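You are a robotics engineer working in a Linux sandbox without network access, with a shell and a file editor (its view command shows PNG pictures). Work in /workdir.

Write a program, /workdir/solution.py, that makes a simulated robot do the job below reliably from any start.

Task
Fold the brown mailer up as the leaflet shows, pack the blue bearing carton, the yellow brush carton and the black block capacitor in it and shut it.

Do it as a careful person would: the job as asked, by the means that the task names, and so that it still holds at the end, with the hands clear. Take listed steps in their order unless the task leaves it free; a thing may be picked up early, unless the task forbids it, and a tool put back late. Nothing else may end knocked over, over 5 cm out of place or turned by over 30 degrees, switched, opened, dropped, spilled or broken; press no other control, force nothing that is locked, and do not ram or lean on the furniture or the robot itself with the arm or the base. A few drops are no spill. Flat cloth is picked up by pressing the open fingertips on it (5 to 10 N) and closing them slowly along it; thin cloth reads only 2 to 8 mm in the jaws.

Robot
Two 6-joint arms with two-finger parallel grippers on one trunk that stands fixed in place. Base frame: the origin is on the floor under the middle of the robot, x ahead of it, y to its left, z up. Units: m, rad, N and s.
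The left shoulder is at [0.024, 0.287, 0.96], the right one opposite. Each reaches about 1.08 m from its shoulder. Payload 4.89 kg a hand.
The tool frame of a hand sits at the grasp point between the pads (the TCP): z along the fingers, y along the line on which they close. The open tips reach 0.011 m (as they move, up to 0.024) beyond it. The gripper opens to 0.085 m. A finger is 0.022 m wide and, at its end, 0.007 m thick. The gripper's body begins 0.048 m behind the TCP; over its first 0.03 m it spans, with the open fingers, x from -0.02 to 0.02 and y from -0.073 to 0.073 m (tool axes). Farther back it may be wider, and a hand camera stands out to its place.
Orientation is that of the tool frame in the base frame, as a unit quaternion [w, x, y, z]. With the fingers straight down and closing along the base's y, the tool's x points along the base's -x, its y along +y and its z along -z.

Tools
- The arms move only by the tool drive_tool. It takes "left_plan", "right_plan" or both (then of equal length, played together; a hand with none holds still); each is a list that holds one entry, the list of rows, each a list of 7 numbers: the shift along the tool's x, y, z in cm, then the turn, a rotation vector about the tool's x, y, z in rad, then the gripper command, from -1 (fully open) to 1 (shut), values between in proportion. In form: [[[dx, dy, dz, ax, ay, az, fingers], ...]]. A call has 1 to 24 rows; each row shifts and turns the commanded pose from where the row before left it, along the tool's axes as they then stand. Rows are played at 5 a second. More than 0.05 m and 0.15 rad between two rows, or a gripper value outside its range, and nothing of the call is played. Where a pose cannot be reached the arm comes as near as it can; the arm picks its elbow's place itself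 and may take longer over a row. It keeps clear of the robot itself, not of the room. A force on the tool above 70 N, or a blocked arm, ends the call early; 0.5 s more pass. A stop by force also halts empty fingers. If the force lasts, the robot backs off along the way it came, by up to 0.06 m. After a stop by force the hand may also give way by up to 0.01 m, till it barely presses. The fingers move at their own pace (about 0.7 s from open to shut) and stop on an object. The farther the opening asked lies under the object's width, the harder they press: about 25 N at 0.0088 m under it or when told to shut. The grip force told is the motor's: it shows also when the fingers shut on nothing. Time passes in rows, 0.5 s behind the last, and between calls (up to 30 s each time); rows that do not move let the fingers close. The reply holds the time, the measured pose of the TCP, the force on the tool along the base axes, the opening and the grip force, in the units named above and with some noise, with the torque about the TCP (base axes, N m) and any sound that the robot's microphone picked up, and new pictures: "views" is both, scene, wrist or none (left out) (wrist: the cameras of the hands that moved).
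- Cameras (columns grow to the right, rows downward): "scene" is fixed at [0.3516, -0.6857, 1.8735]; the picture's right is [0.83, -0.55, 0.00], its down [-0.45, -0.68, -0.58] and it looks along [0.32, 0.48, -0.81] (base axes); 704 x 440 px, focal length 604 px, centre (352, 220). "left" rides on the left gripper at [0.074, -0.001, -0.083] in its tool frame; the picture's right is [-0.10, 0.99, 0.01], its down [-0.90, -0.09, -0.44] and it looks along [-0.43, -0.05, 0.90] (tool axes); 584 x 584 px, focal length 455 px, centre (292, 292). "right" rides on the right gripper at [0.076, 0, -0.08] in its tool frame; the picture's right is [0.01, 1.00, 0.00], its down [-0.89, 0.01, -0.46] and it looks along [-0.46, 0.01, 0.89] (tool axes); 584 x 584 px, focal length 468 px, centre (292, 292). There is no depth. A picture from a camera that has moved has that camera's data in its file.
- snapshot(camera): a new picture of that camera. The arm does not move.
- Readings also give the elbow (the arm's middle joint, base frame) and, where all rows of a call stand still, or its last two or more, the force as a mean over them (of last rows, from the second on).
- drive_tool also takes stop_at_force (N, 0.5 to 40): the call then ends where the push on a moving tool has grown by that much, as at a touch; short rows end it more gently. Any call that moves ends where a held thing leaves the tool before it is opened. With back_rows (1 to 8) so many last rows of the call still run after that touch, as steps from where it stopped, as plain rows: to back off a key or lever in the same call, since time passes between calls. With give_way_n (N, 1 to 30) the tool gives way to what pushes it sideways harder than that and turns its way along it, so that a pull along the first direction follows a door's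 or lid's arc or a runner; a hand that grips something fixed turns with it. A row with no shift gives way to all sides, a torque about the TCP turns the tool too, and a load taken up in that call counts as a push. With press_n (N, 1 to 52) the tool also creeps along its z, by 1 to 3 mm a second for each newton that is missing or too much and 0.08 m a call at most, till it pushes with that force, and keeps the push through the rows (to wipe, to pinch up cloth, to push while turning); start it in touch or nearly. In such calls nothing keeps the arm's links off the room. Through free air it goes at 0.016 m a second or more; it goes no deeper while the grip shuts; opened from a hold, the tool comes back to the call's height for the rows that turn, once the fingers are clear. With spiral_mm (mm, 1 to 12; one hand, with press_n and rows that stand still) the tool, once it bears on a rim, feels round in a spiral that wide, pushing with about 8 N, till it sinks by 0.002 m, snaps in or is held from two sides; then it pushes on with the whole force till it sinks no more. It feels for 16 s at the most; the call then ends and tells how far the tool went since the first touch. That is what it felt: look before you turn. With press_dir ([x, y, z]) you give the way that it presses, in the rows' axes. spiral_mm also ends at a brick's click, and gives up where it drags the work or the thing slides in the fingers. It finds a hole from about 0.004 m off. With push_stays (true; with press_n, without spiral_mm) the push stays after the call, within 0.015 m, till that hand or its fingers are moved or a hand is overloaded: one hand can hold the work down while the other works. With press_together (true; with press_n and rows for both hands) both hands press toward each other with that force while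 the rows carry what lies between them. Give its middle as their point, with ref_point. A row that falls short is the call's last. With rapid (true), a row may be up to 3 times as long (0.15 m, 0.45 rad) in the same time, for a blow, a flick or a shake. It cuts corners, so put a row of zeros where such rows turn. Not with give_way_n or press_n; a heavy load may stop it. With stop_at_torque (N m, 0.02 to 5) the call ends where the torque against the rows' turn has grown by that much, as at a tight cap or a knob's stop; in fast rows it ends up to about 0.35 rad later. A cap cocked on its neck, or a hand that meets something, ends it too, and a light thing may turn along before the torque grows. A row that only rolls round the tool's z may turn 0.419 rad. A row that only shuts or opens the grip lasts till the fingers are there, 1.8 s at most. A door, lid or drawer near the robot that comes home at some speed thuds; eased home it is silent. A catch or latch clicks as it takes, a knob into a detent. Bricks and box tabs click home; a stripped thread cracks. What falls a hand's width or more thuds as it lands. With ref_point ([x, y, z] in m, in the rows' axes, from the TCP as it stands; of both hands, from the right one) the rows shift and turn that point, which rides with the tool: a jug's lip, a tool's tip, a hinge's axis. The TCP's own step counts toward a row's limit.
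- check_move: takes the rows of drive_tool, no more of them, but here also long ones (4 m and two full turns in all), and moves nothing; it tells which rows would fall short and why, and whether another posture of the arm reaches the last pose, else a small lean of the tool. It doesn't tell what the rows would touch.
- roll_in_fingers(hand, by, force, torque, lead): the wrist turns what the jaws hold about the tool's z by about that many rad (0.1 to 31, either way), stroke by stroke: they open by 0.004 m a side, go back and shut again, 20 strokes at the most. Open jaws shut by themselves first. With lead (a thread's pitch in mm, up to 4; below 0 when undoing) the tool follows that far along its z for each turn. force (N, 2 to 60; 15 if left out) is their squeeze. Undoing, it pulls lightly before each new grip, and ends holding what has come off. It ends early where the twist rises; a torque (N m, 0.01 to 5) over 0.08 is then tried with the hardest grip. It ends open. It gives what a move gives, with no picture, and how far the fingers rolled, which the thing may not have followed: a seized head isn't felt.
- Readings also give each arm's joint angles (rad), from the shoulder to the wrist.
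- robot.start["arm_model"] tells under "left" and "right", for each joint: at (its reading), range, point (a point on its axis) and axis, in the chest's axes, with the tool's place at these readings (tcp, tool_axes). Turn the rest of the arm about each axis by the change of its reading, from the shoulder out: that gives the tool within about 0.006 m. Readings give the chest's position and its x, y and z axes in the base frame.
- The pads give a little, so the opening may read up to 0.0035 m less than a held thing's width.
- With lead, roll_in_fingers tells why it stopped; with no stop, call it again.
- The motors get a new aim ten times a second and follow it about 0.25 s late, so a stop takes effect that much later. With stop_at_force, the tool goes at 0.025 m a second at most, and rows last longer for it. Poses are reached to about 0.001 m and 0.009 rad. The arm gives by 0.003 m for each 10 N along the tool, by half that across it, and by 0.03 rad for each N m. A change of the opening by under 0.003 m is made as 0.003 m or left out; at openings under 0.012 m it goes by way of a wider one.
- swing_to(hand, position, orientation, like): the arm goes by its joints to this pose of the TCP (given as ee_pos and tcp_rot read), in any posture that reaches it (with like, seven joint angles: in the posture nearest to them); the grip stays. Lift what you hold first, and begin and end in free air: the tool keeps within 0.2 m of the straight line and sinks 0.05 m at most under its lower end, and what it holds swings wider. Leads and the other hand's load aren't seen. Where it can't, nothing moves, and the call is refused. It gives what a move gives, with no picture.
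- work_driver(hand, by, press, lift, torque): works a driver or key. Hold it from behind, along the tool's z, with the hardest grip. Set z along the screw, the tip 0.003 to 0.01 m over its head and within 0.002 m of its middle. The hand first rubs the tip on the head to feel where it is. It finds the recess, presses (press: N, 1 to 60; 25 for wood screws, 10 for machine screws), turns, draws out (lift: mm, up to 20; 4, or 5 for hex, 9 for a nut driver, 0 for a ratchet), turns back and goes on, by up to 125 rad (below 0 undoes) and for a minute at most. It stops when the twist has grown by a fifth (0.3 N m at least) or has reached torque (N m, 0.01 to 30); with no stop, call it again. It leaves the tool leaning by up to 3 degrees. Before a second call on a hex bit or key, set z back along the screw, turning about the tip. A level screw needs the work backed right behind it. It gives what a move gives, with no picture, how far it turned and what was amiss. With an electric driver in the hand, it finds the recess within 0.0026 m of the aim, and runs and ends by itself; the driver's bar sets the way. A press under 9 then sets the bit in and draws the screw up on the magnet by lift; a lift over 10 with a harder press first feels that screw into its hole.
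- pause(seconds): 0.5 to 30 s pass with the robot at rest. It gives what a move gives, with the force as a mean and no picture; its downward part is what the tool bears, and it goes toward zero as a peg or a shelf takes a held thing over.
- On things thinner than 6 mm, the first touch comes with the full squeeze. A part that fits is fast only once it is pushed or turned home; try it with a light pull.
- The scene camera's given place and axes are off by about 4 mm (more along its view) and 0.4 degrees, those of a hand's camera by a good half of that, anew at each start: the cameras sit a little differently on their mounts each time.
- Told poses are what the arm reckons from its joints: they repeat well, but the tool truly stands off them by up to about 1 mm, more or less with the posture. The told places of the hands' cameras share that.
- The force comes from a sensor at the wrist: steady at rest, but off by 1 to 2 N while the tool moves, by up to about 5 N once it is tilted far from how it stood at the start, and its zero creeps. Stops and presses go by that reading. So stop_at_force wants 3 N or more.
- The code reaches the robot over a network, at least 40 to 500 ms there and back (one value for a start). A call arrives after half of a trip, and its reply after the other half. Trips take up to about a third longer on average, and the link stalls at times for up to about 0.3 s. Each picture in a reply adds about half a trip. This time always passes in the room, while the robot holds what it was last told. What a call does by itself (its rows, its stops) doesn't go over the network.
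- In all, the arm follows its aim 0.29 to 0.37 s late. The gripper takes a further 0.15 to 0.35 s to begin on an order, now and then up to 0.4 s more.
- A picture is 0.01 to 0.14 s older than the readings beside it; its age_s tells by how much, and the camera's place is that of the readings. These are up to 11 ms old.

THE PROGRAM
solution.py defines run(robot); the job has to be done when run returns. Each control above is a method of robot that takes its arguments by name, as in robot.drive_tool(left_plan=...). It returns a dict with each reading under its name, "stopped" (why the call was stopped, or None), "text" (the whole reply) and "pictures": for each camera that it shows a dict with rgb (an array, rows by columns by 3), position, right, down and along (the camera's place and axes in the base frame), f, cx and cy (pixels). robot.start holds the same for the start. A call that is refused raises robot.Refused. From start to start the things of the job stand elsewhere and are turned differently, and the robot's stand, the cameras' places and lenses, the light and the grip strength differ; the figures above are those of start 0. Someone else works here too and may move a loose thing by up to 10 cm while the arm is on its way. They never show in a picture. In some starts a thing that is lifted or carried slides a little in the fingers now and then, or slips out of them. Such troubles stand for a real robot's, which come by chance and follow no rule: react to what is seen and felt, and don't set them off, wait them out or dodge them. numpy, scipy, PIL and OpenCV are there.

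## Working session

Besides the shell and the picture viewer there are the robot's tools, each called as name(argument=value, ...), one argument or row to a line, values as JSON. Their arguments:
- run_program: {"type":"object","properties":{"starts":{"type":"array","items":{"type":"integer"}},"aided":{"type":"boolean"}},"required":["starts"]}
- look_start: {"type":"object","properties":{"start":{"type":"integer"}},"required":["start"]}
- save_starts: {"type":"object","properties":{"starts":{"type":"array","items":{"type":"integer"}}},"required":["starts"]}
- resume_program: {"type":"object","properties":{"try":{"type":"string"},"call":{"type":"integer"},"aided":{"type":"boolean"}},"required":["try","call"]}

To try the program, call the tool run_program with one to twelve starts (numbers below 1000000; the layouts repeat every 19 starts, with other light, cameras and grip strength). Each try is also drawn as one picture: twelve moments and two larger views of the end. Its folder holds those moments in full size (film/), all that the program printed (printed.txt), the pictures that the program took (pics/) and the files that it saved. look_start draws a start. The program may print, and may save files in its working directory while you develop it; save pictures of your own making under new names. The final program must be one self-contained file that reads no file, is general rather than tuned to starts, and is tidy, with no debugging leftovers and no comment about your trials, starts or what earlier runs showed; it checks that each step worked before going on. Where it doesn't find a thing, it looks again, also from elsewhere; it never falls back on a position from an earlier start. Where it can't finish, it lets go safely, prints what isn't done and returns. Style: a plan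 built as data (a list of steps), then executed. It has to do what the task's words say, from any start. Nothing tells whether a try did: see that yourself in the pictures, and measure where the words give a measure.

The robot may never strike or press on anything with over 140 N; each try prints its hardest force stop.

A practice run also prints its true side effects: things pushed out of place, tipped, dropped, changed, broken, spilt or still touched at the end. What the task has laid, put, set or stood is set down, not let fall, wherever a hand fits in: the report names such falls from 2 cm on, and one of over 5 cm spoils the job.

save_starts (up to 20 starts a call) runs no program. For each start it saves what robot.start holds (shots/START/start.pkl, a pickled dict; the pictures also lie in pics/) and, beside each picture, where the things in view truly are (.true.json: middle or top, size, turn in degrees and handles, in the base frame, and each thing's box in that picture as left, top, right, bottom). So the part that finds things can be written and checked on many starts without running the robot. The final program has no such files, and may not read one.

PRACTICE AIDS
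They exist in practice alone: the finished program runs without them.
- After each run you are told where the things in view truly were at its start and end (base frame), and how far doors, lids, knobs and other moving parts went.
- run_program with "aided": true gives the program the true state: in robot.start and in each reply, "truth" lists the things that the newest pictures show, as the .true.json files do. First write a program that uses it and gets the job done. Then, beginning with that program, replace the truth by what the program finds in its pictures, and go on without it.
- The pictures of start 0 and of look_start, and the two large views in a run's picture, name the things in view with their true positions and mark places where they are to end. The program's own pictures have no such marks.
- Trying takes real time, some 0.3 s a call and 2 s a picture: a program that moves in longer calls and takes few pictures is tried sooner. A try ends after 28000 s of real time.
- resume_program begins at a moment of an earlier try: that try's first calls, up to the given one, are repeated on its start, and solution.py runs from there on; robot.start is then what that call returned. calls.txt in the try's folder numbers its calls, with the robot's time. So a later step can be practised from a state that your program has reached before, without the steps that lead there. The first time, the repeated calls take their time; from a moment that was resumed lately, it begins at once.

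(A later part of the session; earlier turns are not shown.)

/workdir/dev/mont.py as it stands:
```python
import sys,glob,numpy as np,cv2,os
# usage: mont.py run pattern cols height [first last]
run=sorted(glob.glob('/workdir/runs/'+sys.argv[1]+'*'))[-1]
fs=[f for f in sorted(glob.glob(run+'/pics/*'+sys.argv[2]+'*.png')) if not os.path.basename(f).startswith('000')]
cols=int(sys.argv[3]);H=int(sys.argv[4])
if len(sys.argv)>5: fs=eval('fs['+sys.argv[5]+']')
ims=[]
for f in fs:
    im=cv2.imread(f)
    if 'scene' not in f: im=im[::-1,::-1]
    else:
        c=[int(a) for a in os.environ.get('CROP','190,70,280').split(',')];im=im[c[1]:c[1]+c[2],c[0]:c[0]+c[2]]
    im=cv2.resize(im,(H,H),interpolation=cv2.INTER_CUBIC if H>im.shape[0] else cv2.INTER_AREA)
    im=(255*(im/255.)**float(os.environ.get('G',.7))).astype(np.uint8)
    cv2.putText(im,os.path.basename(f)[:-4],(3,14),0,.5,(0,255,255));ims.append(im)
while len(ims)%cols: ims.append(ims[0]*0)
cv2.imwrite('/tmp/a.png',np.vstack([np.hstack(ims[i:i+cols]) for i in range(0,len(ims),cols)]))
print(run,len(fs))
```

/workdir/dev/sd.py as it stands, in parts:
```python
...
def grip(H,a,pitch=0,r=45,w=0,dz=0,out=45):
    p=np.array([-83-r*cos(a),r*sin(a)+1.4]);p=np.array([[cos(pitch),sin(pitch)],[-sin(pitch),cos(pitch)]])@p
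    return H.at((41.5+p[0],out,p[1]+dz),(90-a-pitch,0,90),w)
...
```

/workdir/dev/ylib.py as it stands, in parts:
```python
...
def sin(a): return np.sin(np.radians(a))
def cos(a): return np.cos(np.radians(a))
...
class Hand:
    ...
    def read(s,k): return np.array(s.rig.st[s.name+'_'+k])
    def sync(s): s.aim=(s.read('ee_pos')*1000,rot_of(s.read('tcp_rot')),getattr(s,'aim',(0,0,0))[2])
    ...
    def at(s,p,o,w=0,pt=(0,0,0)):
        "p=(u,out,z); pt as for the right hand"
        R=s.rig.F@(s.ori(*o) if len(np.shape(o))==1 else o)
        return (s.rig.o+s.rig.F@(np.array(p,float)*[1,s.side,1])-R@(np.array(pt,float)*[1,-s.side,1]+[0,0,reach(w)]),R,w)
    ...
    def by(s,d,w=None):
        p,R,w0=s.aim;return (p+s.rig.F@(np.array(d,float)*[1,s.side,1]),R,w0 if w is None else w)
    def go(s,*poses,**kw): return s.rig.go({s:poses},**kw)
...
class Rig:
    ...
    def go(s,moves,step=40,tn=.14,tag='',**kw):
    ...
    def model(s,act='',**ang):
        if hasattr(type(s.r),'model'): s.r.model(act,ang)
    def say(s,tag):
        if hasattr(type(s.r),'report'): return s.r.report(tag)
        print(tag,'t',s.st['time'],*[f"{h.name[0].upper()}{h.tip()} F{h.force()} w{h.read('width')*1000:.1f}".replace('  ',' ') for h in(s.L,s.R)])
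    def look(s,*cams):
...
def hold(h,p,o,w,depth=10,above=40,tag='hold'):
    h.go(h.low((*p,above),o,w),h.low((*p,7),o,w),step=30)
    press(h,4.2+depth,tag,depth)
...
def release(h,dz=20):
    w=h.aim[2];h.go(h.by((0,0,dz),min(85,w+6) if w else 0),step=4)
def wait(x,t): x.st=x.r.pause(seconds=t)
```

```bash
cd /workdir
cat > dev/se.py <<'E'
def take(H,out=55):
    H.go(grip(H,90,r=110,w=30,out=out),grip(H,90,r=85,w=30,out=out));H.go(grip(H,90,w=30,out=out),step=10);H.go(grip(H,90,out=out),tag='grip')
def drop(H):
    H.go(H.by((0,0,0),30));H.go(H.by((0,0,40)),H.by((-40,0,60)),H.by((-40,60,110)),step=15,tag='drop')
def upright(x,W,bw=72):
    def B(a,w=50): return W.at((41.5+214.5*cos(a)+1.4-w/2,62,214.5*sin(a)-20),(0,10,90),w)
    W.go(W.at((90,62,240),(0,10,90),50),B(bw-3),tag='straddle')
    W.go(*[B(a) for a in range(bw,97,2)],tag='upright');x.look(W,'scene')
    x.model(BW=91,LID=1)
    W.go(B(88),step=5);W.go(W.by((0,0,35)),tag='off');x.look(W)
def wing(x,W):
    n=W.name[0].upper()+'W'
    def P(f,r=42,up=0):
        c=1.4+10.4*abs(cos(f))+11*abs(sin(f))
        return W.at((39.5-r*sin(f)+c*cos(f),86.5+r*cos(f)+c*sin(f),113+up),(25,np.interp(f,(60,130),(10,22)),0),0,(0,0,-6))
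    W.go(W.at((45,160,215),(15,10,45)),P(-12,55,50),P(-12,52),step=25,tag='behind')
    x.model(n)
    W.go(*[P(f,np.interp(f,(0,60,100,160),(52,42,38,42))) for f in range(0,161,10)],tag='swept');wait(x,5);x.look(W,'scene')
    x.model(n,**{n:88})
    W.go(*[P(f,38) for f in range(150,69,-15)],P(70,42,60),tag='back');x.look(W);x.model()
def wings(x):
    L,R=x.L,x.R
    x.model(FW=90,BW=72,RO=90,RT=90,RI=90,RFE=90,RBE=90,LO=90,LT=90,LI=90,LFE=90,LBE=90)
    R.go(R.by((0,60,60)),R.at((20,100,240),(0,10,90),50),tag='clear')
    take(L);upright(x,R);wing(x,R)
    R.go(R.at((-70,130,170),(0,0,60),30),tag='aside')
    drop(L)
    R.go(R.at((-70,55,140),(0,0,90),30),tag='aside')
    take(R)
    wing(x,L)
    drop(R)
E
(cat dev/ylib.py dev/sd.py dev/se.py; echo "def run(robot): wings(Rig(robot,(732,19,727.5,11)))") > solution.py; NS=[0] python3 dev/fake.py "x.go({x.R:x.R.low((-41,44,107),(0,0,90)),x.L:x.L.at((0,92,117),(5,0,0))},tag='x')" wings | cut -c1-250
```

```text
x          gap 23 
clear      gap 45 
grip       gap 86  l:FW=-1
straddle   gap 86  l:FW=-1
upright    gap 42  l:FW=-1 r:TUCK=-1
off        gap 43  l:FW=-1 r:TUCK=-1
behind     gap 71  l:FW=-1 r:TUCK=6 r:RW=5
swept      gap 27  l:FW=-1 RW 9(168,-129) 19(169,-130) 27(166,-131) 36(167,-132) 45(167,-134) 54(167,-136) 63(165,-136) 72(155,-133) 82(155,-134) 92(156,-136) 100(164,-118) 110(164,-121) 119(165,-124) 128(165,-127) 138(165,-130) 149(155,-126) 160(155
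back       gap 35  l:FW=-1 RW 149(155,-123) 133(165,-126) 119(165,-122) 105(164,-119) 92(156,-135)
aside      gap 83  l:FW=-1
drop       gap 81 
aside      gap 52 
grip       gap 56  r:FW=-1
behind     gap 81  r:FW=-1 l:TUCK=6 l:LW=5
swept      gap 27  r:FW=-1 LW 9(168,129) 19(169,130) 27(166,131) 36(167,132) 45(167,134) 54(167,136) 63(165,136) 72(155,133) 82(155,134) 92(156,136) 100(164,118) 110(164,121) 119(165,124) 128(165,127) 138(165,130) 149(155,126) 160(155,129)
back       gap 35  r:FW=-1 LW 149(155,123) 133(165,126) 119(165,122) 105(164,119) 92(156,135)
drop       gap 74 
```

resume_program(
  try="029_start0",
  call=183,
  aided=true,
)

```text
start 0: the program ran to its end; ended at 512 s after 34 calls; force stops 0; side effects: none; picture: runs/031_start0/film.png
truly, at the start (base frame, m): brown mailer middle [0.726, 0.012, 0.729], turned -86.0 degrees; blue bearing carton middle [0.72, -0.328, 0.745], turned 178.0 degrees; brown mailer inside top [0.73, 0.012, 0.731], turned -86.0 degrees; yellow brush carton middle [0.824, -0.337, 0.745], turned -48.0 degrees; black block capacitor middle [0.916, -0.324, 0.746], turned -79.0 degrees; brown mailer left front ear middle [0.643, 0.119, 0.729], turned to -0.0 degrees (shut 90.0, open 0.0); brown mailer left outer wall middle [0.717, 0.146, 0.729], turned to -0.0 degrees (shut 90.0, open 0.0); brown mailer left wall top middle [0.714, 0.184, 0.729], turned to -0.0 degrees (shut 90.0, open 0.0); brown mailer front wall middle [0.649, 0.007, 0.729], turned to -0.0 degrees (shut 90.0, open 0.0); brown mailer left inner wall middle [0.711, 0.222, 0.729], turned to -0.0 degrees (shut 90.0, open 0.0); brown mailer left back ear middle [0.793, 0.13, 0.729], turned to 0.0 degrees (shut 90.0, open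 0.0); brown mailer back wall middle [0.803, 0.017, 0.729], turned to -0.0 degrees (shut 90.0, open 0.0); brown mailer right front ear middle [0.658, -0.106, 0.729], turned to -0.0 degrees (shut 90.0, open 0.0); brown mailer left lid wing middle [0.868, 0.134, 0.729], turned to 0.0 degrees (shut 90.0, open 0.0); order board middle [0.816, -0.325, 0.733], turned -95.0 degrees; brown mailer right inner wall middle [0.74, -0.198, 0.729], turned to -0.0 degrees (shut 90.0, open 0.0)
truly, at the end (base frame, m): brown mailer middle [0.733, 0.019, 0.729], turned -79.0 degrees; blue bearing carton middle [0.72, -0.328, 0.745], turned 178.0 degrees; brown mailer inside top [0.737, 0.02, 0.731], turned -79.0 degrees; yellow brush carton middle [0.824, -0.337, 0.745], turned -48.0 degrees; black block capacitor middle [0.916, -0.324, 0.746], turned -79.0 degrees; brown mailer left lid wing middle [0.733, 0.107, 0.839], turned to 91.4 degrees (shut 90.0, open 0.0); brown mailer left wall top middle [0.715, 0.113, 0.8], turned to 94.3 degrees (shut 90.0, open 0.0); brown mailer right lid wing middle [0.766, -0.063, 0.838], turned to 91.1 degrees (shut 90.0, open 0.0); brown mailer tuck flap middle [0.774, 0.027, 0.912], turned to 1.3 degrees (shut 90.0, open 0.0); brown mailer right wall top middle [0.751, -0.074, 0.8], turned to 93.6 degrees (shut 90.0, open 0.0); brown mailer lid middle [0.774, 0.027, 0.84], turned to -0.5 degrees (shut 90.0, open 0.0); brown mailer left outer wall middle [0.714, 0.116, 0.765], turned to 89.6 degrees (shut 90.0, open 0.0); brown mailer left inner wall middle [0.716, 0.109, 0.765], turned to 85.1 degrees (shut 90.0, open 0.0); brown mailer left front ear middle [0.692, 0.108, 0.763], turned to 89.3 degrees (shut 90.0, open 0.0); brown mailer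 right front ear middle [0.728, -0.079, 0.763], turned to 89.3 degrees (shut 90.0, open 0.0); brown mailer right outer wall middle [0.752, -0.078, 0.765], turned to 89.6 degrees (shut 90.0, open 0.0)
truly, parts that move: brown mailer left front ear turns from 90 (shut) to 0 (open) degrees: -0 at the start, -0 to 89.3 on the way, 89.3 at the end; brown mailer left outer wall turns from 90 (shut) to 0 (open) degrees: -0 at the start, -0 to 89.6 on the way, 89.6 at the end; brown mailer left wall top turns from 90 (shut) to 0 (open) degrees: -0 at the start, -0 to 94.4 on the way, 94.3 at the end; brown mailer front wall turns from 90 (shut) to 0 (open) degrees: -0 at the start, -0 to 90.7 on the way, 90 at the end; brown mailer left inner wall turns from 90 (shut) to 0 (open) degrees: -0 at the start, -0 to 85.1 on the way, 85.1 at the end; brown mailer left back ear turns from 90 (shut) to 0 (open) degrees: 0 at the start, 0 to 89.3 on the way, 89.3 at the end; brown mailer back wall turns from 90 (shut) to 0 (open) degrees: -0 at the start, -0 to 91.1 on the way, 89.9 at the end; brown mailer right front ear turns from 90 (shut) to 0 (open) degrees: -0 at the start, -0 to 89.3 on the way, 89.3 at the end
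clear t 427.8 L[ -0.1 91.5 117.8] F[-0.8 0.8 0.6] w0.0 R[ 20.3 -100.3 239.6] F[-0.7 -0.8 -1.4] w50.0
grip t 436.1 L[-41.7 55.  45.4] F[-0.  1.  1.5] w2.9 R[ 20.2 -100.2 239.8] F[-0.4 -0.5 -1.1] w50.0
straddle t 438.1 L[-41.7 54.9 46. ] F[-0.4 1.  1. ] w2.9 R[ 94.8 -62.1 180.3] F[-0.4 0.1 0. ] w50.0
upright t 442.0 L[-41.7 55.1 45.5] F[-1.4 1.3 1. ] w3.2 R[ -4.4 -62.8 193.8] F[ 1. -0.2 -0.5] w50.0
     box [-1.   0.2  2.5] 11.0 1 FW=91 BW=91 LID=6
off t 447.4 L[-41.6 55.2 45.7] F[-1.1 1.2 1.1] w2.9 R[ 25.2 -62.5 229.7] F[-0.6 -0.3 -1.7] w50.0
     box [-1.   0.2  2.5] 11.0 0 FW=90 BW=91
behind t 452.5 L[-41.6 55.  45.7] F[-0.8 1.2 1.4] w2.9 R[ 65.9 -133.6 107.5] F[-1.7 -0.4 -0.7] w0.0
swept t 457.2 L[-41.5 55.1 45.8] F[-0.4 0.8 0.7] w3.2 R[ 13.3 -50.3 108.3] F[-2.3 -1.4 -2.6] w0.0
     box [0.2 1.  2.5] 11.0 0 FW=90 RW=154
back t 468.1 L[-41.6 55.1 45.8] F[-0.7 0.3 0.7] w2.9 R[  7.5 -114.6 168.1] F[-1.1 -1.7 -1.7] w0.0
     box [0.  0.  2.5] 11.0 0 FW=90 BW=90 RW=91
aside t 471.9 L[-41.6 55.  45.7] F[-0.7 0.3 0.8] w2.9 R[ -70.1 -130.6 170.3] F[-0. -0.2 -0.5] w29.9
drop t 477.4 L[-81.5 115.1 156.3] F[-1.  1.  0.6] w29.9 R[ -69.9 -130.5 170.4] F[-0.1 -0.4 -0.3] w29.9
aside t 479.4 L[-81.4 115. 156.4] F[-1.1 0.7 0.8] w29.9 R[-69.8 -55.2 140.3] F[-0.5 -0.3 -0.3] w29.9
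grip t 485.5 L[-81.4 114.9 156.4] F[-1.4 0.5 0.8] w29.9 R[-41.3 -55.3 46.5] F[-0.5 -0.5 -0.2] w2.9
behind t 490.0 L[ 67. 132.4 107.6] F[0.1 0.7 1.9] w0.0 R[-41.4 -55.2 46.3] F[-0.7 -0.4 0.2] w2.9
swept t 494.6 L[ 13.7 49.4 108.2] F[-0.8 2.  1.7] w0.0 R[-41.2 -55.4 46.4] F[ 0.3 -1.2 -0.1] w3.2
     box [ 1.  -0.2  1.5] 11.0 0 FW=90 LW=154 RW=91
back t 505.3 L[ 7.6 113.7 167.6] F[0.7 0.7 2.1] w0.0 R[-41.3 -55.3 46.5] F[-0.3 -0.8 0.1] w2.9
     box [ 1.  -0.2  1.5] 11.0 0 FW=90 BW=90 LW=91 RW=91
drop t 511.8 L[ 7.6 113.5 167.6] F[0.8 0.6 1.7] w0.0 R[ -81.3 -115.3 157.4] F[-0.2 0.7 -0.3] w29.9
```

```bash
cd /workdir; tail -1 runs/031_start0/calls.txt
cat >> dev/se.py <<'E'
def ridge(l): return np.array([41.5-79.4*sin(l),72.5+79.4*cos(l)])
def ontuck(l,t,a,n=0): return ridge(l)+a*np.array([-sin(t),cos(t)])+n*np.array([cos(t),sin(t)])
def tuck(x):
    H,W=x.L,x.R
    x.model(FW=90,BW=90,RO=90,RT=90,RI=90,RFE=90,RBE=90,LO=90,LT=90,LI=90,LFE=90,LBE=90,LW=91,RW=91)
    oh=(0,25,90);pt=(-10.4,0,0)
    def at(p,o,w,pt=(0,0,0)): return W.at((p[0],10,p[1]),o,w,pt)
    H.go(H.at((0,150,150),(10,20,45)),H.at((0,110,110),oh,56,pt),H.at((0,92,84),oh,56,pt));H.go(H.at((0,93,63),oh,56,pt),step=3,tag='hold')
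    W.go(W.at((-40,60,240),(0,0,90),40),at((40,235),(0,0,90),40),at((40,188),(0,0,90),40));W.go(W.by((0,0,0),0),tag='grip')
    W.go(*[at(ontuck(min(5,t/4),t,36),(t,0,90),0) for t in range(5,61,5)],tag='bent');wait(x,2);x.look(W,'scene')
    x.model(LID=2,TUCK=28)
    W.go(*[at(ontuck(2,t,36),(t,0,90),0) for t in (50,40,32)]);W.go(W.by((0,0,0),40));W.go(at(ontuck(2,32,85),(32,0,90),40),tag='off');x.look(W,'scene')
    t0=x.ang.get('TUCK',28)+x.ang.get('LID',2)
    def edge(l,t,up=0):
        p=ontuck(l,t,64,1.4)+[14,up] if t<90 else ontuck(l,t,50,1.4)
        return at(p,(0,0,0),0,(-10.4,0,0))
    W.go(edge(2,t0,25),edge(2,t0,8),tag='above');x.look(W)
    x.model('TUCK',LID=6)
    W.go(*[edge(np.interp(t,(t0,t0+20),(2,6)),t) for t in np.arange(t0,147,4)],tag='folded');wait(x,5);x.look(W,'scene')
    x.model('TUCK',LID=3,TUCK=75)
    W.go(*[edge(4,t) for t in np.arange(135,60,-10)],W.at((10,10,190),(0,0,0)),tag='up');x.look(W,'scene')
def shut(x):
    H,W=x.L,x.R
    def tent(l,t,a,more=0):
        A=ontuck(l,t,a,1.4);r=ridge(l);b=r[0]+max(0,r[1]-A[1])*np.tan(np.radians(l))+1.4/cos(l)+more
        return W.at(((A[0]+b)/2,10,A[1]),(0,0,90),b-A[0])
    W.go(tent(4,50,50,12),tag='ready')
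    x.model()
    W.go(tent(5,70,44,8),tent(5,90,42,6),tent(7,110,42,3),step=5,tag='t1');x.look(W)
    W.go(tent(15,125,40),tent(21,138,38),tent(28,150,36),step=4,tag='t2');x.look(W)
    W.go(tent(36,158,32),tent(45,166,28),step=4,tag='t3');x.look(W)
    W.go(tent(53,170,22),tent(60,171,17),step=4,tag='t4');x.look(W)
    W.go(W.at((-26,10,84),(0,0,90),42),W.at((-29,10,72),(0,0,90),46),step=3,tag='t5');x.look(W)
    W.go(W.at((-29,10,64),(0,0,90),46),step=3,tag='t6');wait(x,4);x.look(W)
    release(W,30);x.look(W,'scene')
E
(cat dev/ylib.py dev/sd.py dev/se.py; echo "def run(robot): x=Rig(robot,(733,19,727.5,11));tuck(x);shut(x)") > solution.py; NS=[0] python3 dev/fake.py "x.go({x.R:x.R.low((-81,115,157),(0,0,90)),x.L:x.L.at((7,113,167),(25,10,0))},tag='x')" tuck shut| sed 's/l:L[TIOFB]E*=-1//g' | cut -c1-250
```

```text
217 511.8 s drive_tool
x          gap 129 
hold       gap 138    l:LW=4   l:LI=0 l:FW=1 l:BW=1
grip       gap 96  l:FW=1 l:BW=1    l:LT=0 l:LI=0 r:TUCK=-1
bent       gap 91  l:FW=1 l:BW=1    l:LT=0 l:LI=0 r:TUCK=-1
off        gap 89  l:FW=1 l:BW=1    l:LT=0 l:LI=0 r:TUCK=-1
above      gap 97  l:FW=1 l:BW=1    l:LT=0 l:LI=0
folded     gap 45  l:FW=1 l:BW=1    l:LT=0 l:LI=0 l:TUCK=7 TUCK 30(256,-10) 44(256,-10) 56(256,-10) 68(256,-10) 80(256,-10) 92(242,-9) 104(242,-9) 116(242,-9) 128(242,-9) 140(242,-9)
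up         gap 47  l:FW=1 l:BW=1    l:LT=0 l:LI=0 l:TUCK=7 TUCK 131(243,-9) 122(243,-9) 112(243,-9) 102(243,-9) 92(243,-9) 82(254,-9)
ready      gap 80  l:FW=1 l:BW=1 l:TUCK=7    l:LT=0 l:LI=0 TUCK 
t1         gap 68  l:FW=1 l:BW=1 l:TUCK=7    l:LT=0 l:LI=0 r:TUCK=-1 r:LID=-1
t2         gap 56  l:FW=1 l:BW=1 l:TUCK=7    l:LT=0 l:LI=0 r:LID=-1 r:TUCK=-1
t3         gap 53  l:FW=1 l:BW=1 l:TUCK=7    l:LT=0 l:LI=0 r:LID=-1 r:TUCK=-1
t4         gap 52  l:FW=1 l:BW=1 l:TUCK=7    l:LT=0 l:LI=0 r:LID=-1 r:TUCK=-1
t5         gap 48  l:FW=1 l:BW=1 l:TUCK=7    l:LT=0 l:LI=0 r:LID=-1 r:TUCK=-1
t6         gap 48  l:FW=1 l:BW=1 l:TUCK=7    l:LT=0 l:LI=0 r:LID=-1 r:TUCK=-1
```

resume_program(
  try="031_start0",
  call=217,
  aided=true,
)

```text
start 0: the program ran to its end; ended at 599 s after 40 calls; force stops 0; side effects: mailer lid is still touched; mailer left side is still touched; mailer left roll is still touched; picture: runs/032_start0/film.png
truly, at the start (base frame, m): brown mailer middle [0.726, 0.012, 0.729], turned -86.0 degrees; blue bearing carton middle [0.72, -0.328, 0.745], turned 178.0 degrees; brown mailer inside top [0.73, 0.012, 0.731], turned -86.0 degrees; yellow brush carton middle [0.824, -0.337, 0.745], turned -48.0 degrees; black block capacitor middle [0.916, -0.324, 0.746], turned -79.0 degrees; brown mailer left front ear middle [0.643, 0.119, 0.729], turned to -0.0 degrees (shut 90.0, open 0.0); brown mailer left outer wall middle [0.717, 0.146, 0.729], turned to -0.0 degrees (shut 90.0, open 0.0); brown mailer left wall top middle [0.714, 0.184, 0.729], turned to -0.0 degrees (shut 90.0, open 0.0); brown mailer front wall middle [0.649, 0.007, 0.729], turned to -0.0 degrees (shut 90.0, open 0.0); brown mailer left inner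 wall middle [0.711, 0.222, 0.729], turned to -0.0 degrees (shut 90.0, open 0.0); brown mailer left back ear middle [0.793, 0.13, 0.729], turned to 0.0 degrees (shut 90.0, open 0.0); brown mailer back wall middle [0.803, 0.017, 0.729], turned to -0.0 degrees (shut 90.0, open 0.0); brown mailer right front ear middle [0.658, -0.106, 0.729], turned to -0.0 degrees (shut 90.0, open 0.0); brown mailer left lid wing middle [0.868, 0.134, 0.729], turned to 0.0 degrees (shut 90.0, open 0.0); order board middle [0.816, -0.325, 0.733], turned -95.0 degrees; brown mailer right inner wall middle [0.74, -0.198, 0.729], turned to -0.0 degrees (shut 90.0, open 0.0)
truly, at the end (base frame, m): brown mailer middle [0.732, 0.019, 0.729], turned -81.0 degrees; blue bearing carton middle [0.72, -0.328, 0.745], turned 178.0 degrees; brown mailer inside top [0.736, 0.02, 0.731], turned -81.0 degrees; yellow brush carton middle [0.824, -0.337, 0.745], turned -48.0 degrees; black block capacitor middle [0.916, -0.324, 0.746], turned -79.0 degrees; brown mailer left wall top middle [0.717, 0.113, 0.8], turned to 94.3 degrees (shut 90.0, open 0.0); brown mailer left lid wing middle [0.713, 0.104, 0.797], turned to 91.4 degrees (shut 90.0, open 0.0); brown mailer tuck flap middle [0.678, 0.01, 0.819], turned to 66.1 degrees (shut 90.0, open 0.0); brown mailer lid middle [0.737, 0.02, 0.82], turned to 60.3 degrees (shut 90.0, open 0.0); brown mailer left outer wall middle [0.717, 0.116, 0.765], turned to 89.6 degrees (shut 90.0, open 0.0); brown mailer left inner wall middle [0.718, 0.109, 0.765], turned to 85.1 degrees (shut 90.0, open 0.0); brown mailer left front ear middle [0.694, 0.109, 0.763], turned to 89.3 degrees (shut 90.0, open 0.0); brown mailer front wall middle [0.692, 0.012,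 0.765], turned to 90.8 degrees (shut 90.0, open 0.0); brown mailer right lid wing middle [0.741, -0.067, 0.797], turned to 91.1 degrees (shut 90.0, open 0.0); brown mailer right wall top middle [0.748, -0.075, 0.8], turned to 93.6 degrees (shut 90.0, open 0.0); brown mailer back wall middle [0.773, 0.026, 0.765], turned to 91.1 degrees (shut 90.0, open 0.0)
truly, parts that move: brown mailer left front ear turns from 90 (shut) to 0 (open) degrees: -0 at the start, -0 to 89.3 on the way, 89.3 at the end; brown mailer left outer wall turns from 90 (shut) to 0 (open) degrees: -0 at the start, -0 to 89.6 on the way, 89.6 at the end; brown mailer left wall top turns from 90 (shut) to 0 (open) degrees: -0 at the start, -0 to 94.4 on the way, 94.3 at the end; brown mailer front wall turns from 90 (shut) to 0 (open) degrees: -0 at the start, -0 to 91.1 on the way, 90.8 at the end; brown mailer left inner wall turns from 90 (shut) to 0 (open) degrees: -0 at the start, -0 to 85.1 on the way, 85.1 at the end; brown mailer left back ear turns from 90 (shut) to 0 (open) degrees: 0 at the start, 0 to 89.3 on the way, 89.3 at the end; brown mailer back wall turns from 90 (shut) to 0 (open) degrees: -0 at the start, -0 to 91.1 on the way, 91.1 at the end; brown mailer right front ear turns from 90 (shut) to 0 (open) degrees: -0 at the start, -0 to 89.3 on the way, 89.3 at the end
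hold t 518.6 L[ 0.8 102.3 71.2] F[-2.8 -0.6 24.5] w58.7 R[ -83. -115.  157.6] F[-0.4 0.7 -0.9] w29.9
grip t 523.6 L[ 1.1 102.4 71.1] F[-2.5 -0.3 24.1] w58.7 R[ 40.2 -9.9 186.6] F[-0.5 0.3 0. ] w2.9
bent t 527.2 L[ 1.3 102.6 71.1] F[-2.3 -0.6 24.2] w58.7 R[ 2.  -9.7 170.3] F[-3.7 0.5 0.3] w3.2
     box [ 1.  -0.2  2.5] 11.0 0 FW=90 BW=90 LID=7 TUCK=51 LW=91 RW=91
off t 538.2 L[ 1.5 102.7 71.1] F[-1.2 -0.6 23.7] w58.7 R[ -7.1 -9.4 223.4] F[-2. -0.1 -1.3] w40.0
     box [1.2 0.8 2.5] 11.0 0 FW=90 BW=90 TUCK=28 LW=91 RW=91
above t 543.6 L[ 1.7 102.7 71.1] F[-1.3 -0.5 24.1] w58.7 R[ 11.8 -9.9 217.6] F[-0.6 0.3 0. ] w0.0
     box [1.2 0.8 2.5] 11.0 0 FW=90 BW=90 TUCK=28 LW=91 RW=91
folded t 552.8 L[ 1.7 102.5 71.1] F[-0.9 -0.6 23.4] w58.7 R[ -7.7 -9.6 113. ] F[-2.3 0.4 3.2] w0.0
     box [2.2 0.6 1.5] 11.0 0 FW=90 BW=90 LID=4 TUCK=138 LW=91 RW=91
up t 563.4 L[ 1.8 102.7 71.1] F[-1.3 -0.6 24.1] w58.7 R[ 9.4 -9.8 190.3] F[-0.9 0.3 -0.3] w0.0
     box [2.2 0.6 2.5] 11.0 0 FW=90 BW=90 TUCK=82 LW=91 RW=91
ready t 568.6 L[ 1.8 102.7 71.1] F[-1.2 -0.3 23.6] w58.7 R[ 24.2 -10. 185.2] F[-0.7 -0.3 -0.4] w51.1
t1 t 571.8 L[ 1.8 102.7 71.1] F[-1. -0.3 23.6] w58.7 R[ 15.1 -10. 139.1] F[-0.  0.3 1.1] w46.1
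     box [2.2 0.6 1.5] 11.0 0 FW=90 BW=90 LID=5 TUCK=103 LW=91 RW=91
t2 t 575.7 L[ 1.8 102.7 71.1] F[-1.2 -1. 23.5] w58.7 R[ 4.6 -10.1 116.9] F[ 2.6 -0.5 6.9] w38.5
     box [2.2 0.6 1.5] 11.0 0 FW=90 BW=91 LID=22 TUCK=118 LW=91 RW=91
t3 t 578.6 L[ 1.7 102.7 71.1] F[-0.8 -0.6 23.5] w58.7 R[ -3. -10.2 107.2] F[ 0.3 -0.3 9.1] w38.2
     box [2.2 0.6 1.5] 11.0 0 FW=90 BW=91 LID=36 TUCK=116 LW=91 RW=91
t4 t 582.1 L[ 1.5 102.8 70.8] F[-1.8 0. 23.3] w58.7 R[ -9.2 -10.6 103.7] F[ 7.5 -1.1 9.3] w39.6
     box [0.  0.  1.5] 10.0 0 FW=88 BW=91 LID=42 TUCK=112 LW=91 RW=91
t5 t 586.3 L[ 1.2 102.8 70.7] F[-1.8 0.1 22.7] w58.7 R[-27.8 -9.9 77.8] F[ 0.6 -0.1 8.7] w47.5
     box [-1.   0.2  1.5] 9.0 0 FW=91 BW=91 LID=83 TUCK=68 LW=91 RW=91
t6 t 589.1 L[ 1.2 102.9 70.7] F[-1.9 -0. 22.5] w58.7 R[-25.1 -9.9 75. ] F[ 4.1 -1.3 15.9] w49.7
     box [-1.   0.2  1.5] 9.0 0 FW=91 BW=91 LID=85 TUCK=56 LW=91 RW=91
     box [-1.   0.2  1.5] 9.0 0 FW=91 BW=91 LID=60 TUCK=66 LW=91 RW=91
```

```bash
cd /workdir; grep -E " 56[3-8]\." runs/032_start0/calls.txt; python3 - <<'E'
s=open('dev/se.py').read()
s=s[:s.index('def shut(x)')]+'''def shut(x):
    H,W=x.L,x.R
    def jaws(A,B):
        d=B-A;return W.at((*(A+B)[:1]/2,10,(A+B)[1]/2),(np.degrees(np.arctan2(d[1],d[0])),0,90),np.hypot(*d))
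    def onlid(l,b): return ontuck(l,l,-b,1.4)
    def flat(l,t,a,more):
        A=ontuck(l,t,a,1.4);return jaws(A,np.array([ridge(l)[0]+more,A[1]]))
    def tent(l,T,a=40,b=34): return jaws(ontuck(l,l+T,a,1.4),onlid(l,b))
    W.go(flat(4,50,50,14),tag='ready')
    x.model()
    W.go(flat(5,70,44,10),flat(5,90,42,8),flat(7,110,42,5),step=5,tag='t1');x.look(W)
    W.go(tent(12,114,40,24),tent(18,122,40,30),tent(25,128),step=4,tag='t2');x.look(W)
    W.go(*[tent(l,128) for l in range(28,47,3)],step=4,tag='t3');x.look(W)
    W.go(*[tent(l,128) for l in range(49,59,3)],step=4,tag='t4');x.look(W)
    def push(l,f,w): B=onlid(l,34);return jaws(B-w*np.array([cos(f),sin(f)]),B)
    W.go(push(63,22,42),push(70,12,44),push(78,4,44),push(86,-3,42),push(94,-5,40),step=3,tag='t5');x.look(W)
    W.go(push(104,-5,40),step=3,tag='t6');wait(x,4);x.look(W)
    release(W,40);x.look(W,'scene')
'''
open('dev/se.py','w').write(s)
E
(cat dev/ylib.py dev/sd.py dev/se.py; cat <<'E'
def run(robot):
    x=Rig(robot,(734,20,727.5,11));H=x.L;H.aim=(*H.aim[:2],58);release(H,25);wait(x,.5);H.sync()
    oh=(0,25,90);pt=(-10.4,0,0);H.go(H.at((0,92,84),oh,54,pt));H.go(H.at((0,93,63),oh,54,pt),step=3,tag='hold');shut(x)
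E
) > solution.py
```

```text
238 563.4 s drive_tool
239 564.0 s snapshot
240 564.7 s snapshot
241 568.6 s drive_tool
```

resume_program(
  try="032_start0",
  call=238,
  aided=true,
)

```text
start 0: the program ran to its end; ended at 608 s after 21 calls; force stops 0; side effects: mailer left side is still touched; mailer left roll is still touched; picture: runs/033_start0/film.png
truly, at the start (base frame, m): brown mailer middle [0.726, 0.012, 0.729], turned -86.0 degrees; blue bearing carton middle [0.72, -0.328, 0.745], turned 178.0 degrees; brown mailer inside top [0.73, 0.012, 0.731], turned -86.0 degrees; yellow brush carton middle [0.824, -0.337, 0.745], turned -48.0 degrees; black block capacitor middle [0.916, -0.324, 0.746], turned -79.0 degrees; brown mailer left front ear middle [0.643, 0.119, 0.729], turned to -0.0 degrees (shut 90.0, open 0.0); brown mailer left outer wall middle [0.717, 0.146, 0.729], turned to -0.0 degrees (shut 90.0, open 0.0); brown mailer left wall top middle [0.714, 0.184, 0.729], turned to -0.0 degrees (shut 90.0, open 0.0); brown mailer front wall middle [0.649, 0.007, 0.729], turned to -0.0 degrees (shut 90.0, open 0.0); brown mailer left inner wall middle [0.711, 0.222, 0.729], turned to -0.0 degrees (shut 90.0, open 0.0); brown mailer left back ear middle [0.793, 0.13, 0.729], turned to 0.0 degrees (shut 90.0, open 0.0); brown mailer back wall middle [0.803, 0.017, 0.729], turned to -0.0 degrees (shut 90.0, open 0.0); brown mailer right front ear middle [0.658, -0.106, 0.729], turned to -0.0 degrees (shut 90.0, open 0.0); brown mailer left lid wing middle [0.868, 0.134, 0.729], turned to 0.0 degrees (shut 90.0, open 0.0); order board middle [0.816, -0.325, 0.733], turned -95.0 degrees; brown mailer right inner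 wall middle [0.74, -0.198, 0.729], turned to -0.0 degrees (shut 90.0, open 0.0)
truly, at the end (base frame, m): brown mailer middle [0.735, 0.02, 0.729], turned -80.0 degrees; blue bearing carton middle [0.72, -0.328, 0.745], turned 178.0 degrees; brown mailer inside top [0.739, 0.021, 0.731], turned -80.0 degrees; yellow brush carton middle [0.824, -0.337, 0.745], turned -48.0 degrees; black block capacitor middle [0.916, -0.324, 0.746], turned -79.0 degrees; brown mailer left wall top middle [0.718, 0.114, 0.8], turned to 94.3 degrees (shut 90.0, open 0.0); brown mailer left lid wing middle [0.718, 0.105, 0.784], turned to 91.4 degrees (shut 90.0, open 0.0); brown mailer lid middle [0.736, 0.02, 0.809], turned to 77.3 degrees (shut 90.0, open 0.0); brown mailer left outer wall middle [0.717, 0.117, 0.765], turned to 89.6 degrees (shut 90.0, open 0.0); brown mailer left inner wall middle [0.719, 0.11, 0.765], turned to 85.1 degrees (shut 90.0, open 0.0); brown mailer left front ear middle [0.694, 0.109, 0.763], turned to 89.3 degrees (shut 90.0, open 0.0); brown mailer tuck flap middle [0.698, 0.013, 0.785], turned to 100.7 degrees (shut 90.0, open 0.0); brown mailer front wall middle [0.694, 0.012, 0.765], turned to 89.3 degrees (shut 90.0, open 0.0); brown mailer right wall top middle [0.752, -0.074, 0.8], turned to 93.6 degrees (shut 90.0, open 0.0); brown mailer right lid wing middle [0.749, -0.065, 0.784], turned to 91.1 degrees (shut 90.0, open 0.0); brown mailer back wall middle [0.775, 0.027, 0.765], turned to 91.0 degrees (shut 90.0, open 0.0)
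truly, parts that move: brown mailer left front ear turns from 90 (shut) to 0 (open) degrees: -0 at the start, -0 to 89.3 on the way, 89.3 at the end; brown mailer left outer wall turns from 90 (shut) to 0 (open) degrees: -0 at the start, -0 to 89.6 on the way, 89.6 at the end; brown mailer left wall top turns from 90 (shut) to 0 (open) degrees: -0 at the start, -0 to 94.3 on the way, 94.3 at the end; brown mailer front wall turns from 90 (shut) to 0 (open) degrees: -0 at the start, -0 to 90 on the way, 89.3 at the end; brown mailer left inner wall turns from 90 (shut) to 0 (open) degrees: -0 at the start, -0 to 85.1 on the way, 85.1 at the end; brown mailer left back ear turns from 90 (shut) to 0 (open) degrees: 0 at the start, 0 to 0 on the way, 0 at the end; brown mailer back wall turns from 90 (shut) to 0 (open) degrees: -0 at the start, -0 to 91.1 on the way, 91 at the end; brown mailer right front ear turns from 90 (shut) to 0 (open) degrees: -0 at the start, -0 to 89.3 on the way, 89.3 at the end
hold t 572.7 L[ 0.7 101.4 71.4] F[-2.5 -0.6 25.2] w56.9 R[ 8. -10.6 190. ] F[-0.9 0.5 -0.2] w0.0
ready t 576.4 L[ 0.9 101.5 71.3] F[-2.3 -0.5 25.3] w56.9 R[ 24.7 -9.8 185.3] F[-1. -0.1 -0.7] w51.8
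t1 t 579.6 L[ 0.9 101.3 71.4] F[-2.1 -0.8 25. ] w56.9 R[ 14.4 -10. 139. ] F[-0.8 0.2 1.3] w45.4
     box [ 1.  -0.2  1.5] 11.0 0 FW=90 BW=90 LID=6 TUCK=103 LW=91 RW=91
t2 t 583.4 L[ 0.9 101.4 71.4] F[-2. -0.5 25. ] w56.9 R[ 7.3 -10.1 115.3] F[ 0.9 -2.  5.3] w36.4
     box [ 1.  -0.2  1.5] 11.0 0 FW=90 BW=91 LID=19 TUCK=126 LW=91 RW=91
t3 t 586.9 L[ 0.9 101.4 71.3] F[-1.9 -0.8 24.8] w56.9 R[-5.2 -9.8 99.4] F[-1. -1.4 4.9] w37.1
     box [ 1.  -0.2  1.5] 11.0 0 FW=90 BW=91 LID=40 TUCK=126 LW=91 RW=91
t4 t 589.8 L[ 0.9 101.4 71.3] F[-1.7 -0.7 24.6] w56.9 R[-9.4 -9.6 88.6] F[-4. -0.6 5.3] w36.7
     box [ 1.  -0.2  1.5] 11.0 0 FW=90 BW=91 LID=53 TUCK=127 LW=91 RW=91
t5 t 594.6 L[ 0.9 101.5 71.3] F[-2. -0.5 24.8] w56.9 R[-23.6 -9.5 73.9] F[-0.6 0.9 4. ] w39.2
     box [ 1.  -0.2  1.5] 10.0 0 FW=89 BW=91 LID=92 TUCK=88 LW=91 RW=91
t6 t 597.3 L[ 0.8 101.5 71.3] F[-1.9 -0.5 24.7] w56.9 R[-20.1 -9.6 72.1] F[ 3.5 0.9 12.8] w41.0
     box [ 1.  -0.2  1.5] 10.0 0 FW=89 BW=91 LID=92 TUCK=88 LW=91 RW=91
     box [ 1.  -0.2  1.5] 10.0 0 FW=89 BW=91 LID=77 TUCK=101 LW=91 RW=91
```

```bash
cd /workdir; tail -1 runs/033_start0/calls.txt
(cat dev/ylib.py dev/sd.py dev/se.py; cat <<'E'
def run(robot):
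    x=Rig(robot,(735,20,727.5,10));H=x.L;W=x.R;H.aim=(*H.aim[:2],58);release(H,25);wait(x,.5);H.sync();H.go(H.by((0,80,60)))
    o=(10,0,0)
    W.go(W.at((-60,0,130),(25,0,0)));x.look(W)
    for z in (66,52):
        W.go(W.at((-24,0,100),o));W.go(W.at((-22,0,z),o),step=3,tag='press');x.look(W);wait(x,20);x.say('')
        W.go(W.at((-24,0,95),o),step=2);x.look(W)
    W.go(W.at((-60,0,130),(25,0,0)));wait(x,20);x.look(W,'scene')
E
) > solution.py
```

```text
259 608.0 s snapshot
```

resume_program(
  try="033_start0",
  call=259,
  aided=true,
)

```text
start 0: the program ran to its end; ended at 710 s after 21 calls; force stops 0; side effects: none; picture: runs/034_start0/film.png
truly, at the start (base frame, m): brown mailer middle [0.726, 0.012, 0.729], turned -86.0 degrees; blue bearing carton middle [0.72, -0.328, 0.745], turned 178.0 degrees; brown mailer inside top [0.73, 0.012, 0.731], turned -86.0 degrees; yellow brush carton middle [0.824, -0.337, 0.745], turned -48.0 degrees; black block capacitor middle [0.916, -0.324, 0.746], turned -79.0 degrees; brown mailer left front ear middle [0.643, 0.119, 0.729], turned to -0.0 degrees (shut 90.0, open 0.0); brown mailer left outer wall middle [0.717, 0.146, 0.729], turned to -0.0 degrees (shut 90.0, open 0.0); brown mailer left wall top middle [0.714, 0.184, 0.729], turned to -0.0 degrees (shut 90.0, open 0.0); brown mailer front wall middle [0.649, 0.007, 0.729], turned to -0.0 degrees (shut 90.0, open 0.0); brown mailer left inner wall middle [0.711, 0.222, 0.729], turned to -0.0 degrees (shut 90.0, open 0.0); brown mailer left back ear middle [0.793, 0.13, 0.729], turned to 0.0 degrees (shut 90.0, open 0.0); brown mailer back wall middle [0.803, 0.017, 0.729], turned to -0.0 degrees (shut 90.0, open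 0.0); brown mailer right front ear middle [0.658, -0.106, 0.729], turned to -0.0 degrees (shut 90.0, open 0.0); brown mailer left lid wing middle [0.868, 0.134, 0.729], turned to 0.0 degrees (shut 90.0, open 0.0); order board middle [0.816, -0.325, 0.733], turned -95.0 degrees; brown mailer right inner wall middle [0.74, -0.198, 0.729], turned to -0.0 degrees (shut 90.0, open 0.0)
truly, at the end (base frame, m): brown mailer middle [0.737, 0.02, 0.729], turned -80.0 degrees; blue bearing carton middle [0.72, -0.328, 0.745], turned 178.0 degrees; yellow brush carton middle [0.824, -0.337, 0.745], turned -48.0 degrees; black block capacitor middle [0.916, -0.324, 0.746], turned -79.0 degrees; brown mailer lid middle [0.737, 0.02, 0.805], turned to 82.6 degrees (shut 90.0, open 0.0); brown mailer tuck flap middle [0.699, 0.013, 0.777], turned to 96.5 degrees (shut 90.0, open 0.0); brown mailer front wall middle [0.696, 0.013, 0.765], turned to 89.3 degrees (shut 90.0, open 0.0); brown mailer left wall top middle [0.72, 0.114, 0.8], turned to 94.3 degrees (shut 90.0, open 0.0); brown mailer right wall top middle [0.754, -0.073, 0.8], turned to 93.6 degrees (shut 90.0, open 0.0); brown mailer left lid wing middle [0.721, 0.105, 0.78], turned to 91.4 degrees (shut 90.0, open 0.0); brown mailer right lid wing middle [0.753, -0.065, 0.78], turned to 91.0 degrees (shut 90.0, open 0.0); brown mailer left outer wall middle [0.719, 0.117, 0.765], turned to 89.6 degrees (shut 90.0, open 0.0); brown mailer right front ear middle [0.731, -0.078, 0.763], turned to 89.3 degrees (shut 90.0, open 0.0); brown mailer left front ear middle [0.696, 0.109, 0.763], turned to 89.3 degrees (shut 90.0, open 0.0); brown mailer left inner wall middle [0.72, 0.11, 0.765], turned to 85.1 degrees (shut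 90.0, open 0.0); brown mailer back wall middle [0.777, 0.028, 0.765], turned to 91.1 degrees (shut 90.0, open 0.0)
truly, parts that move: brown mailer left front ear turns from 90 (shut) to 0 (open) degrees: -0 at the start, -0 to 89.3 on the way, 89.3 at the end; brown mailer left outer wall turns from 90 (shut) to 0 (open) degrees: -0 at the start, -0 to 89.6 on the way, 89.6 at the end; brown mailer left wall top turns from 90 (shut) to 0 (open) degrees: -0 at the start, -0 to 94.3 on the way, 94.3 at the end; brown mailer front wall turns from 90 (shut) to 0 (open) degrees: -0 at the start, -0 to 90 on the way, 89.3 at the end; brown mailer left inner wall turns from 90 (shut) to 0 (open) degrees: -0 at the start, -0 to 85.1 on the way, 85.1 at the end; brown mailer left back ear turns from 90 (shut) to 0 (open) degrees: 0 at the start, 0 to 0 on the way, 0 at the end; brown mailer back wall turns from 90 (shut) to 0 (open) degrees: -0 at the start, -0 to 91.1 on the way, 91.1 at the end; brown mailer right front ear turns from 90 (shut) to 0 (open) degrees: -0 at the start, -0 to 89.3 on the way, 89.3 at the end
     box [0.  0.  1.5] 11.0 0 FW=89 BW=91 LID=77 TUCK=101 LW=91 RW=91
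press t 624.1 L[ -3.1 182. 146.5] F[-0.4 -0.1 1.6] w63.7 R[-21.9 -0.2 72.1] F[-3.8 -1.2 11.5] w0.0
     box [ 2.  -0.3  1.5] 11.0 0 FW=89 BW=91 LID=92 TUCK=88 LW=91 RW=91
 t 646.0 L[ -3.1 182. 146.5] F[-0.2 0.1 1.4] w63.7 R[-21.7 -0.1 72.1] F[-3.5 -1.1 11.7] w0.0
     box [ 2.  -0.3  1.5] 11.0 0 FW=89 BW=91 LID=91 TUCK=89 LW=91 RW=91
press t 657.2 L[ -3.7 182.2 146.9] F[0. 0. 1.3] w63.7 R[-22.5 -0.1 71.8] F[-9.7 -4.1 37.6] w0.0
     box [ 2.  -0.3  1.5] 11.0 0 FW=89 BW=91 LID=92 TUCK=88 LW=91 RW=91
 t 679.0 L[ -3.6 182.2 146.9] F[-0.1 0.1 1.2] w63.7 R[-22.2  0.1 71.8] F[-8.5 -3.6 37. ] w0.0
     box [ 2.  -0.3  1.5] 10.0 0 FW=89 BW=91 LID=83 TUCK=96 LW=91 RW=91
     box [ 2.  -0.3  1.5] 10.0 0 FW=89 BW=91 LID=83 TUCK=96 LW=91 RW=91
```

```bash
cd /workdir; python3 dev/mont.py 034 right 3 480
```

```text
/workdir/runs/034_start0 6
```

View /tmp/a.png

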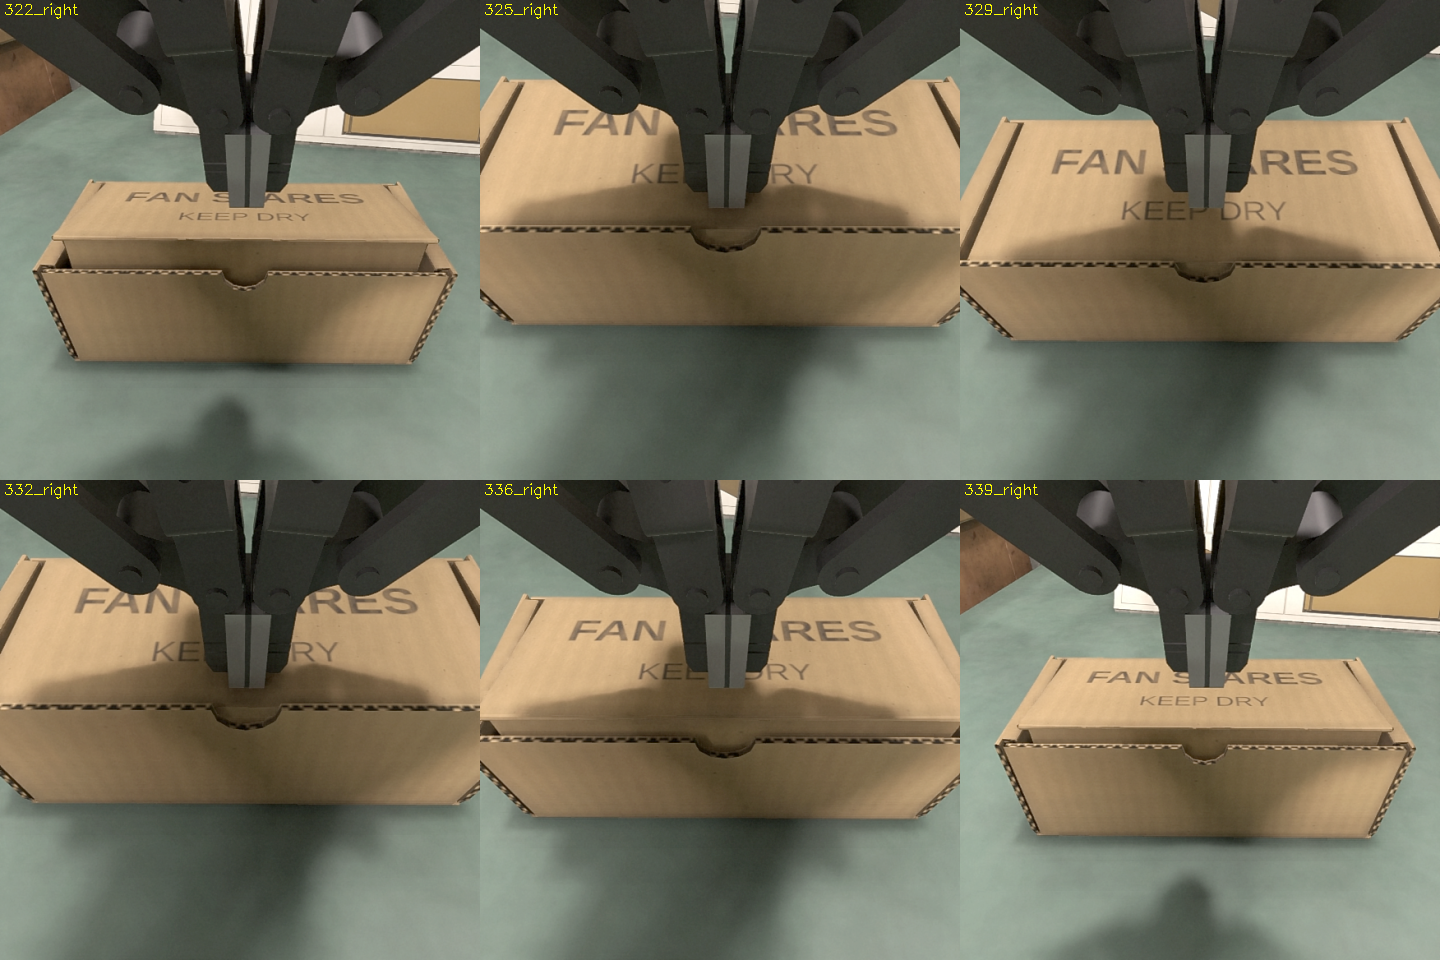

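```bash
cd /workdir; grep -E " 54[3-4]\." runs/032_start0/calls.txt; (cat dev/ylib.py dev/sd.py; sed 's/128)/125)/g; s/wait(x,4);x.look(W)/wait(x,10);x.look(W)/; s/release(W,40)/W.go(W.by((0,0,40),46),step=2)/' dev/se.py; cat <<'E'
def run(robot):
    x=Rig(robot,(734,20,727.5,11));H=x.L;W=x.R;H.aim=(*H.aim[:2],58);release(H,25);wait(x,.5);H.sync()
    oh=(0,25,90);pt=(-10.4,0,0);H.go(H.at((0,92,84),oh,54,pt));H.go(H.at((0,93,63),oh,54,pt),step=3,tag='hold')
    t0=29
    def edge(l,t,up=0):
        p=ontuck(l,t,64,1.4)+[14,up] if t<90 else ontuck(l,t,50,1.4)
        return W.at((p[0],10,p[1]),(0,0,0),0,(-10.4,0,0))
    W.go(*[edge(np.interp(t,(t0,t0+20),(2,6)),t) for t in np.arange(t0,127,4)],*[edge(4,t) for t in np.arange(115,50,-10)],W.at((10,10,200),(0,0,0)),tag='up');x.look(W,'scene')
    shut(x)
    release(H,25);H.go(H.by((0,80,60)))
    o=(10,0,0)
    W.go(W.at((-60,0,130),(25,0,0)));wait(x,20);x.look(W)
    for z in (66,66,60):
        W.go(W.at((-24,0,100),o));W.go(W.at((-22,0,z),o),step=3,tag='press');wait(x,10)
        W.go(W.at((-24,0,95),o),step=2);x.look(W);wait(x,20);x.look(W)
E
) > solution.py
```

```text
231 543.6 s drive_tool
232 544.1 s snapshot
```

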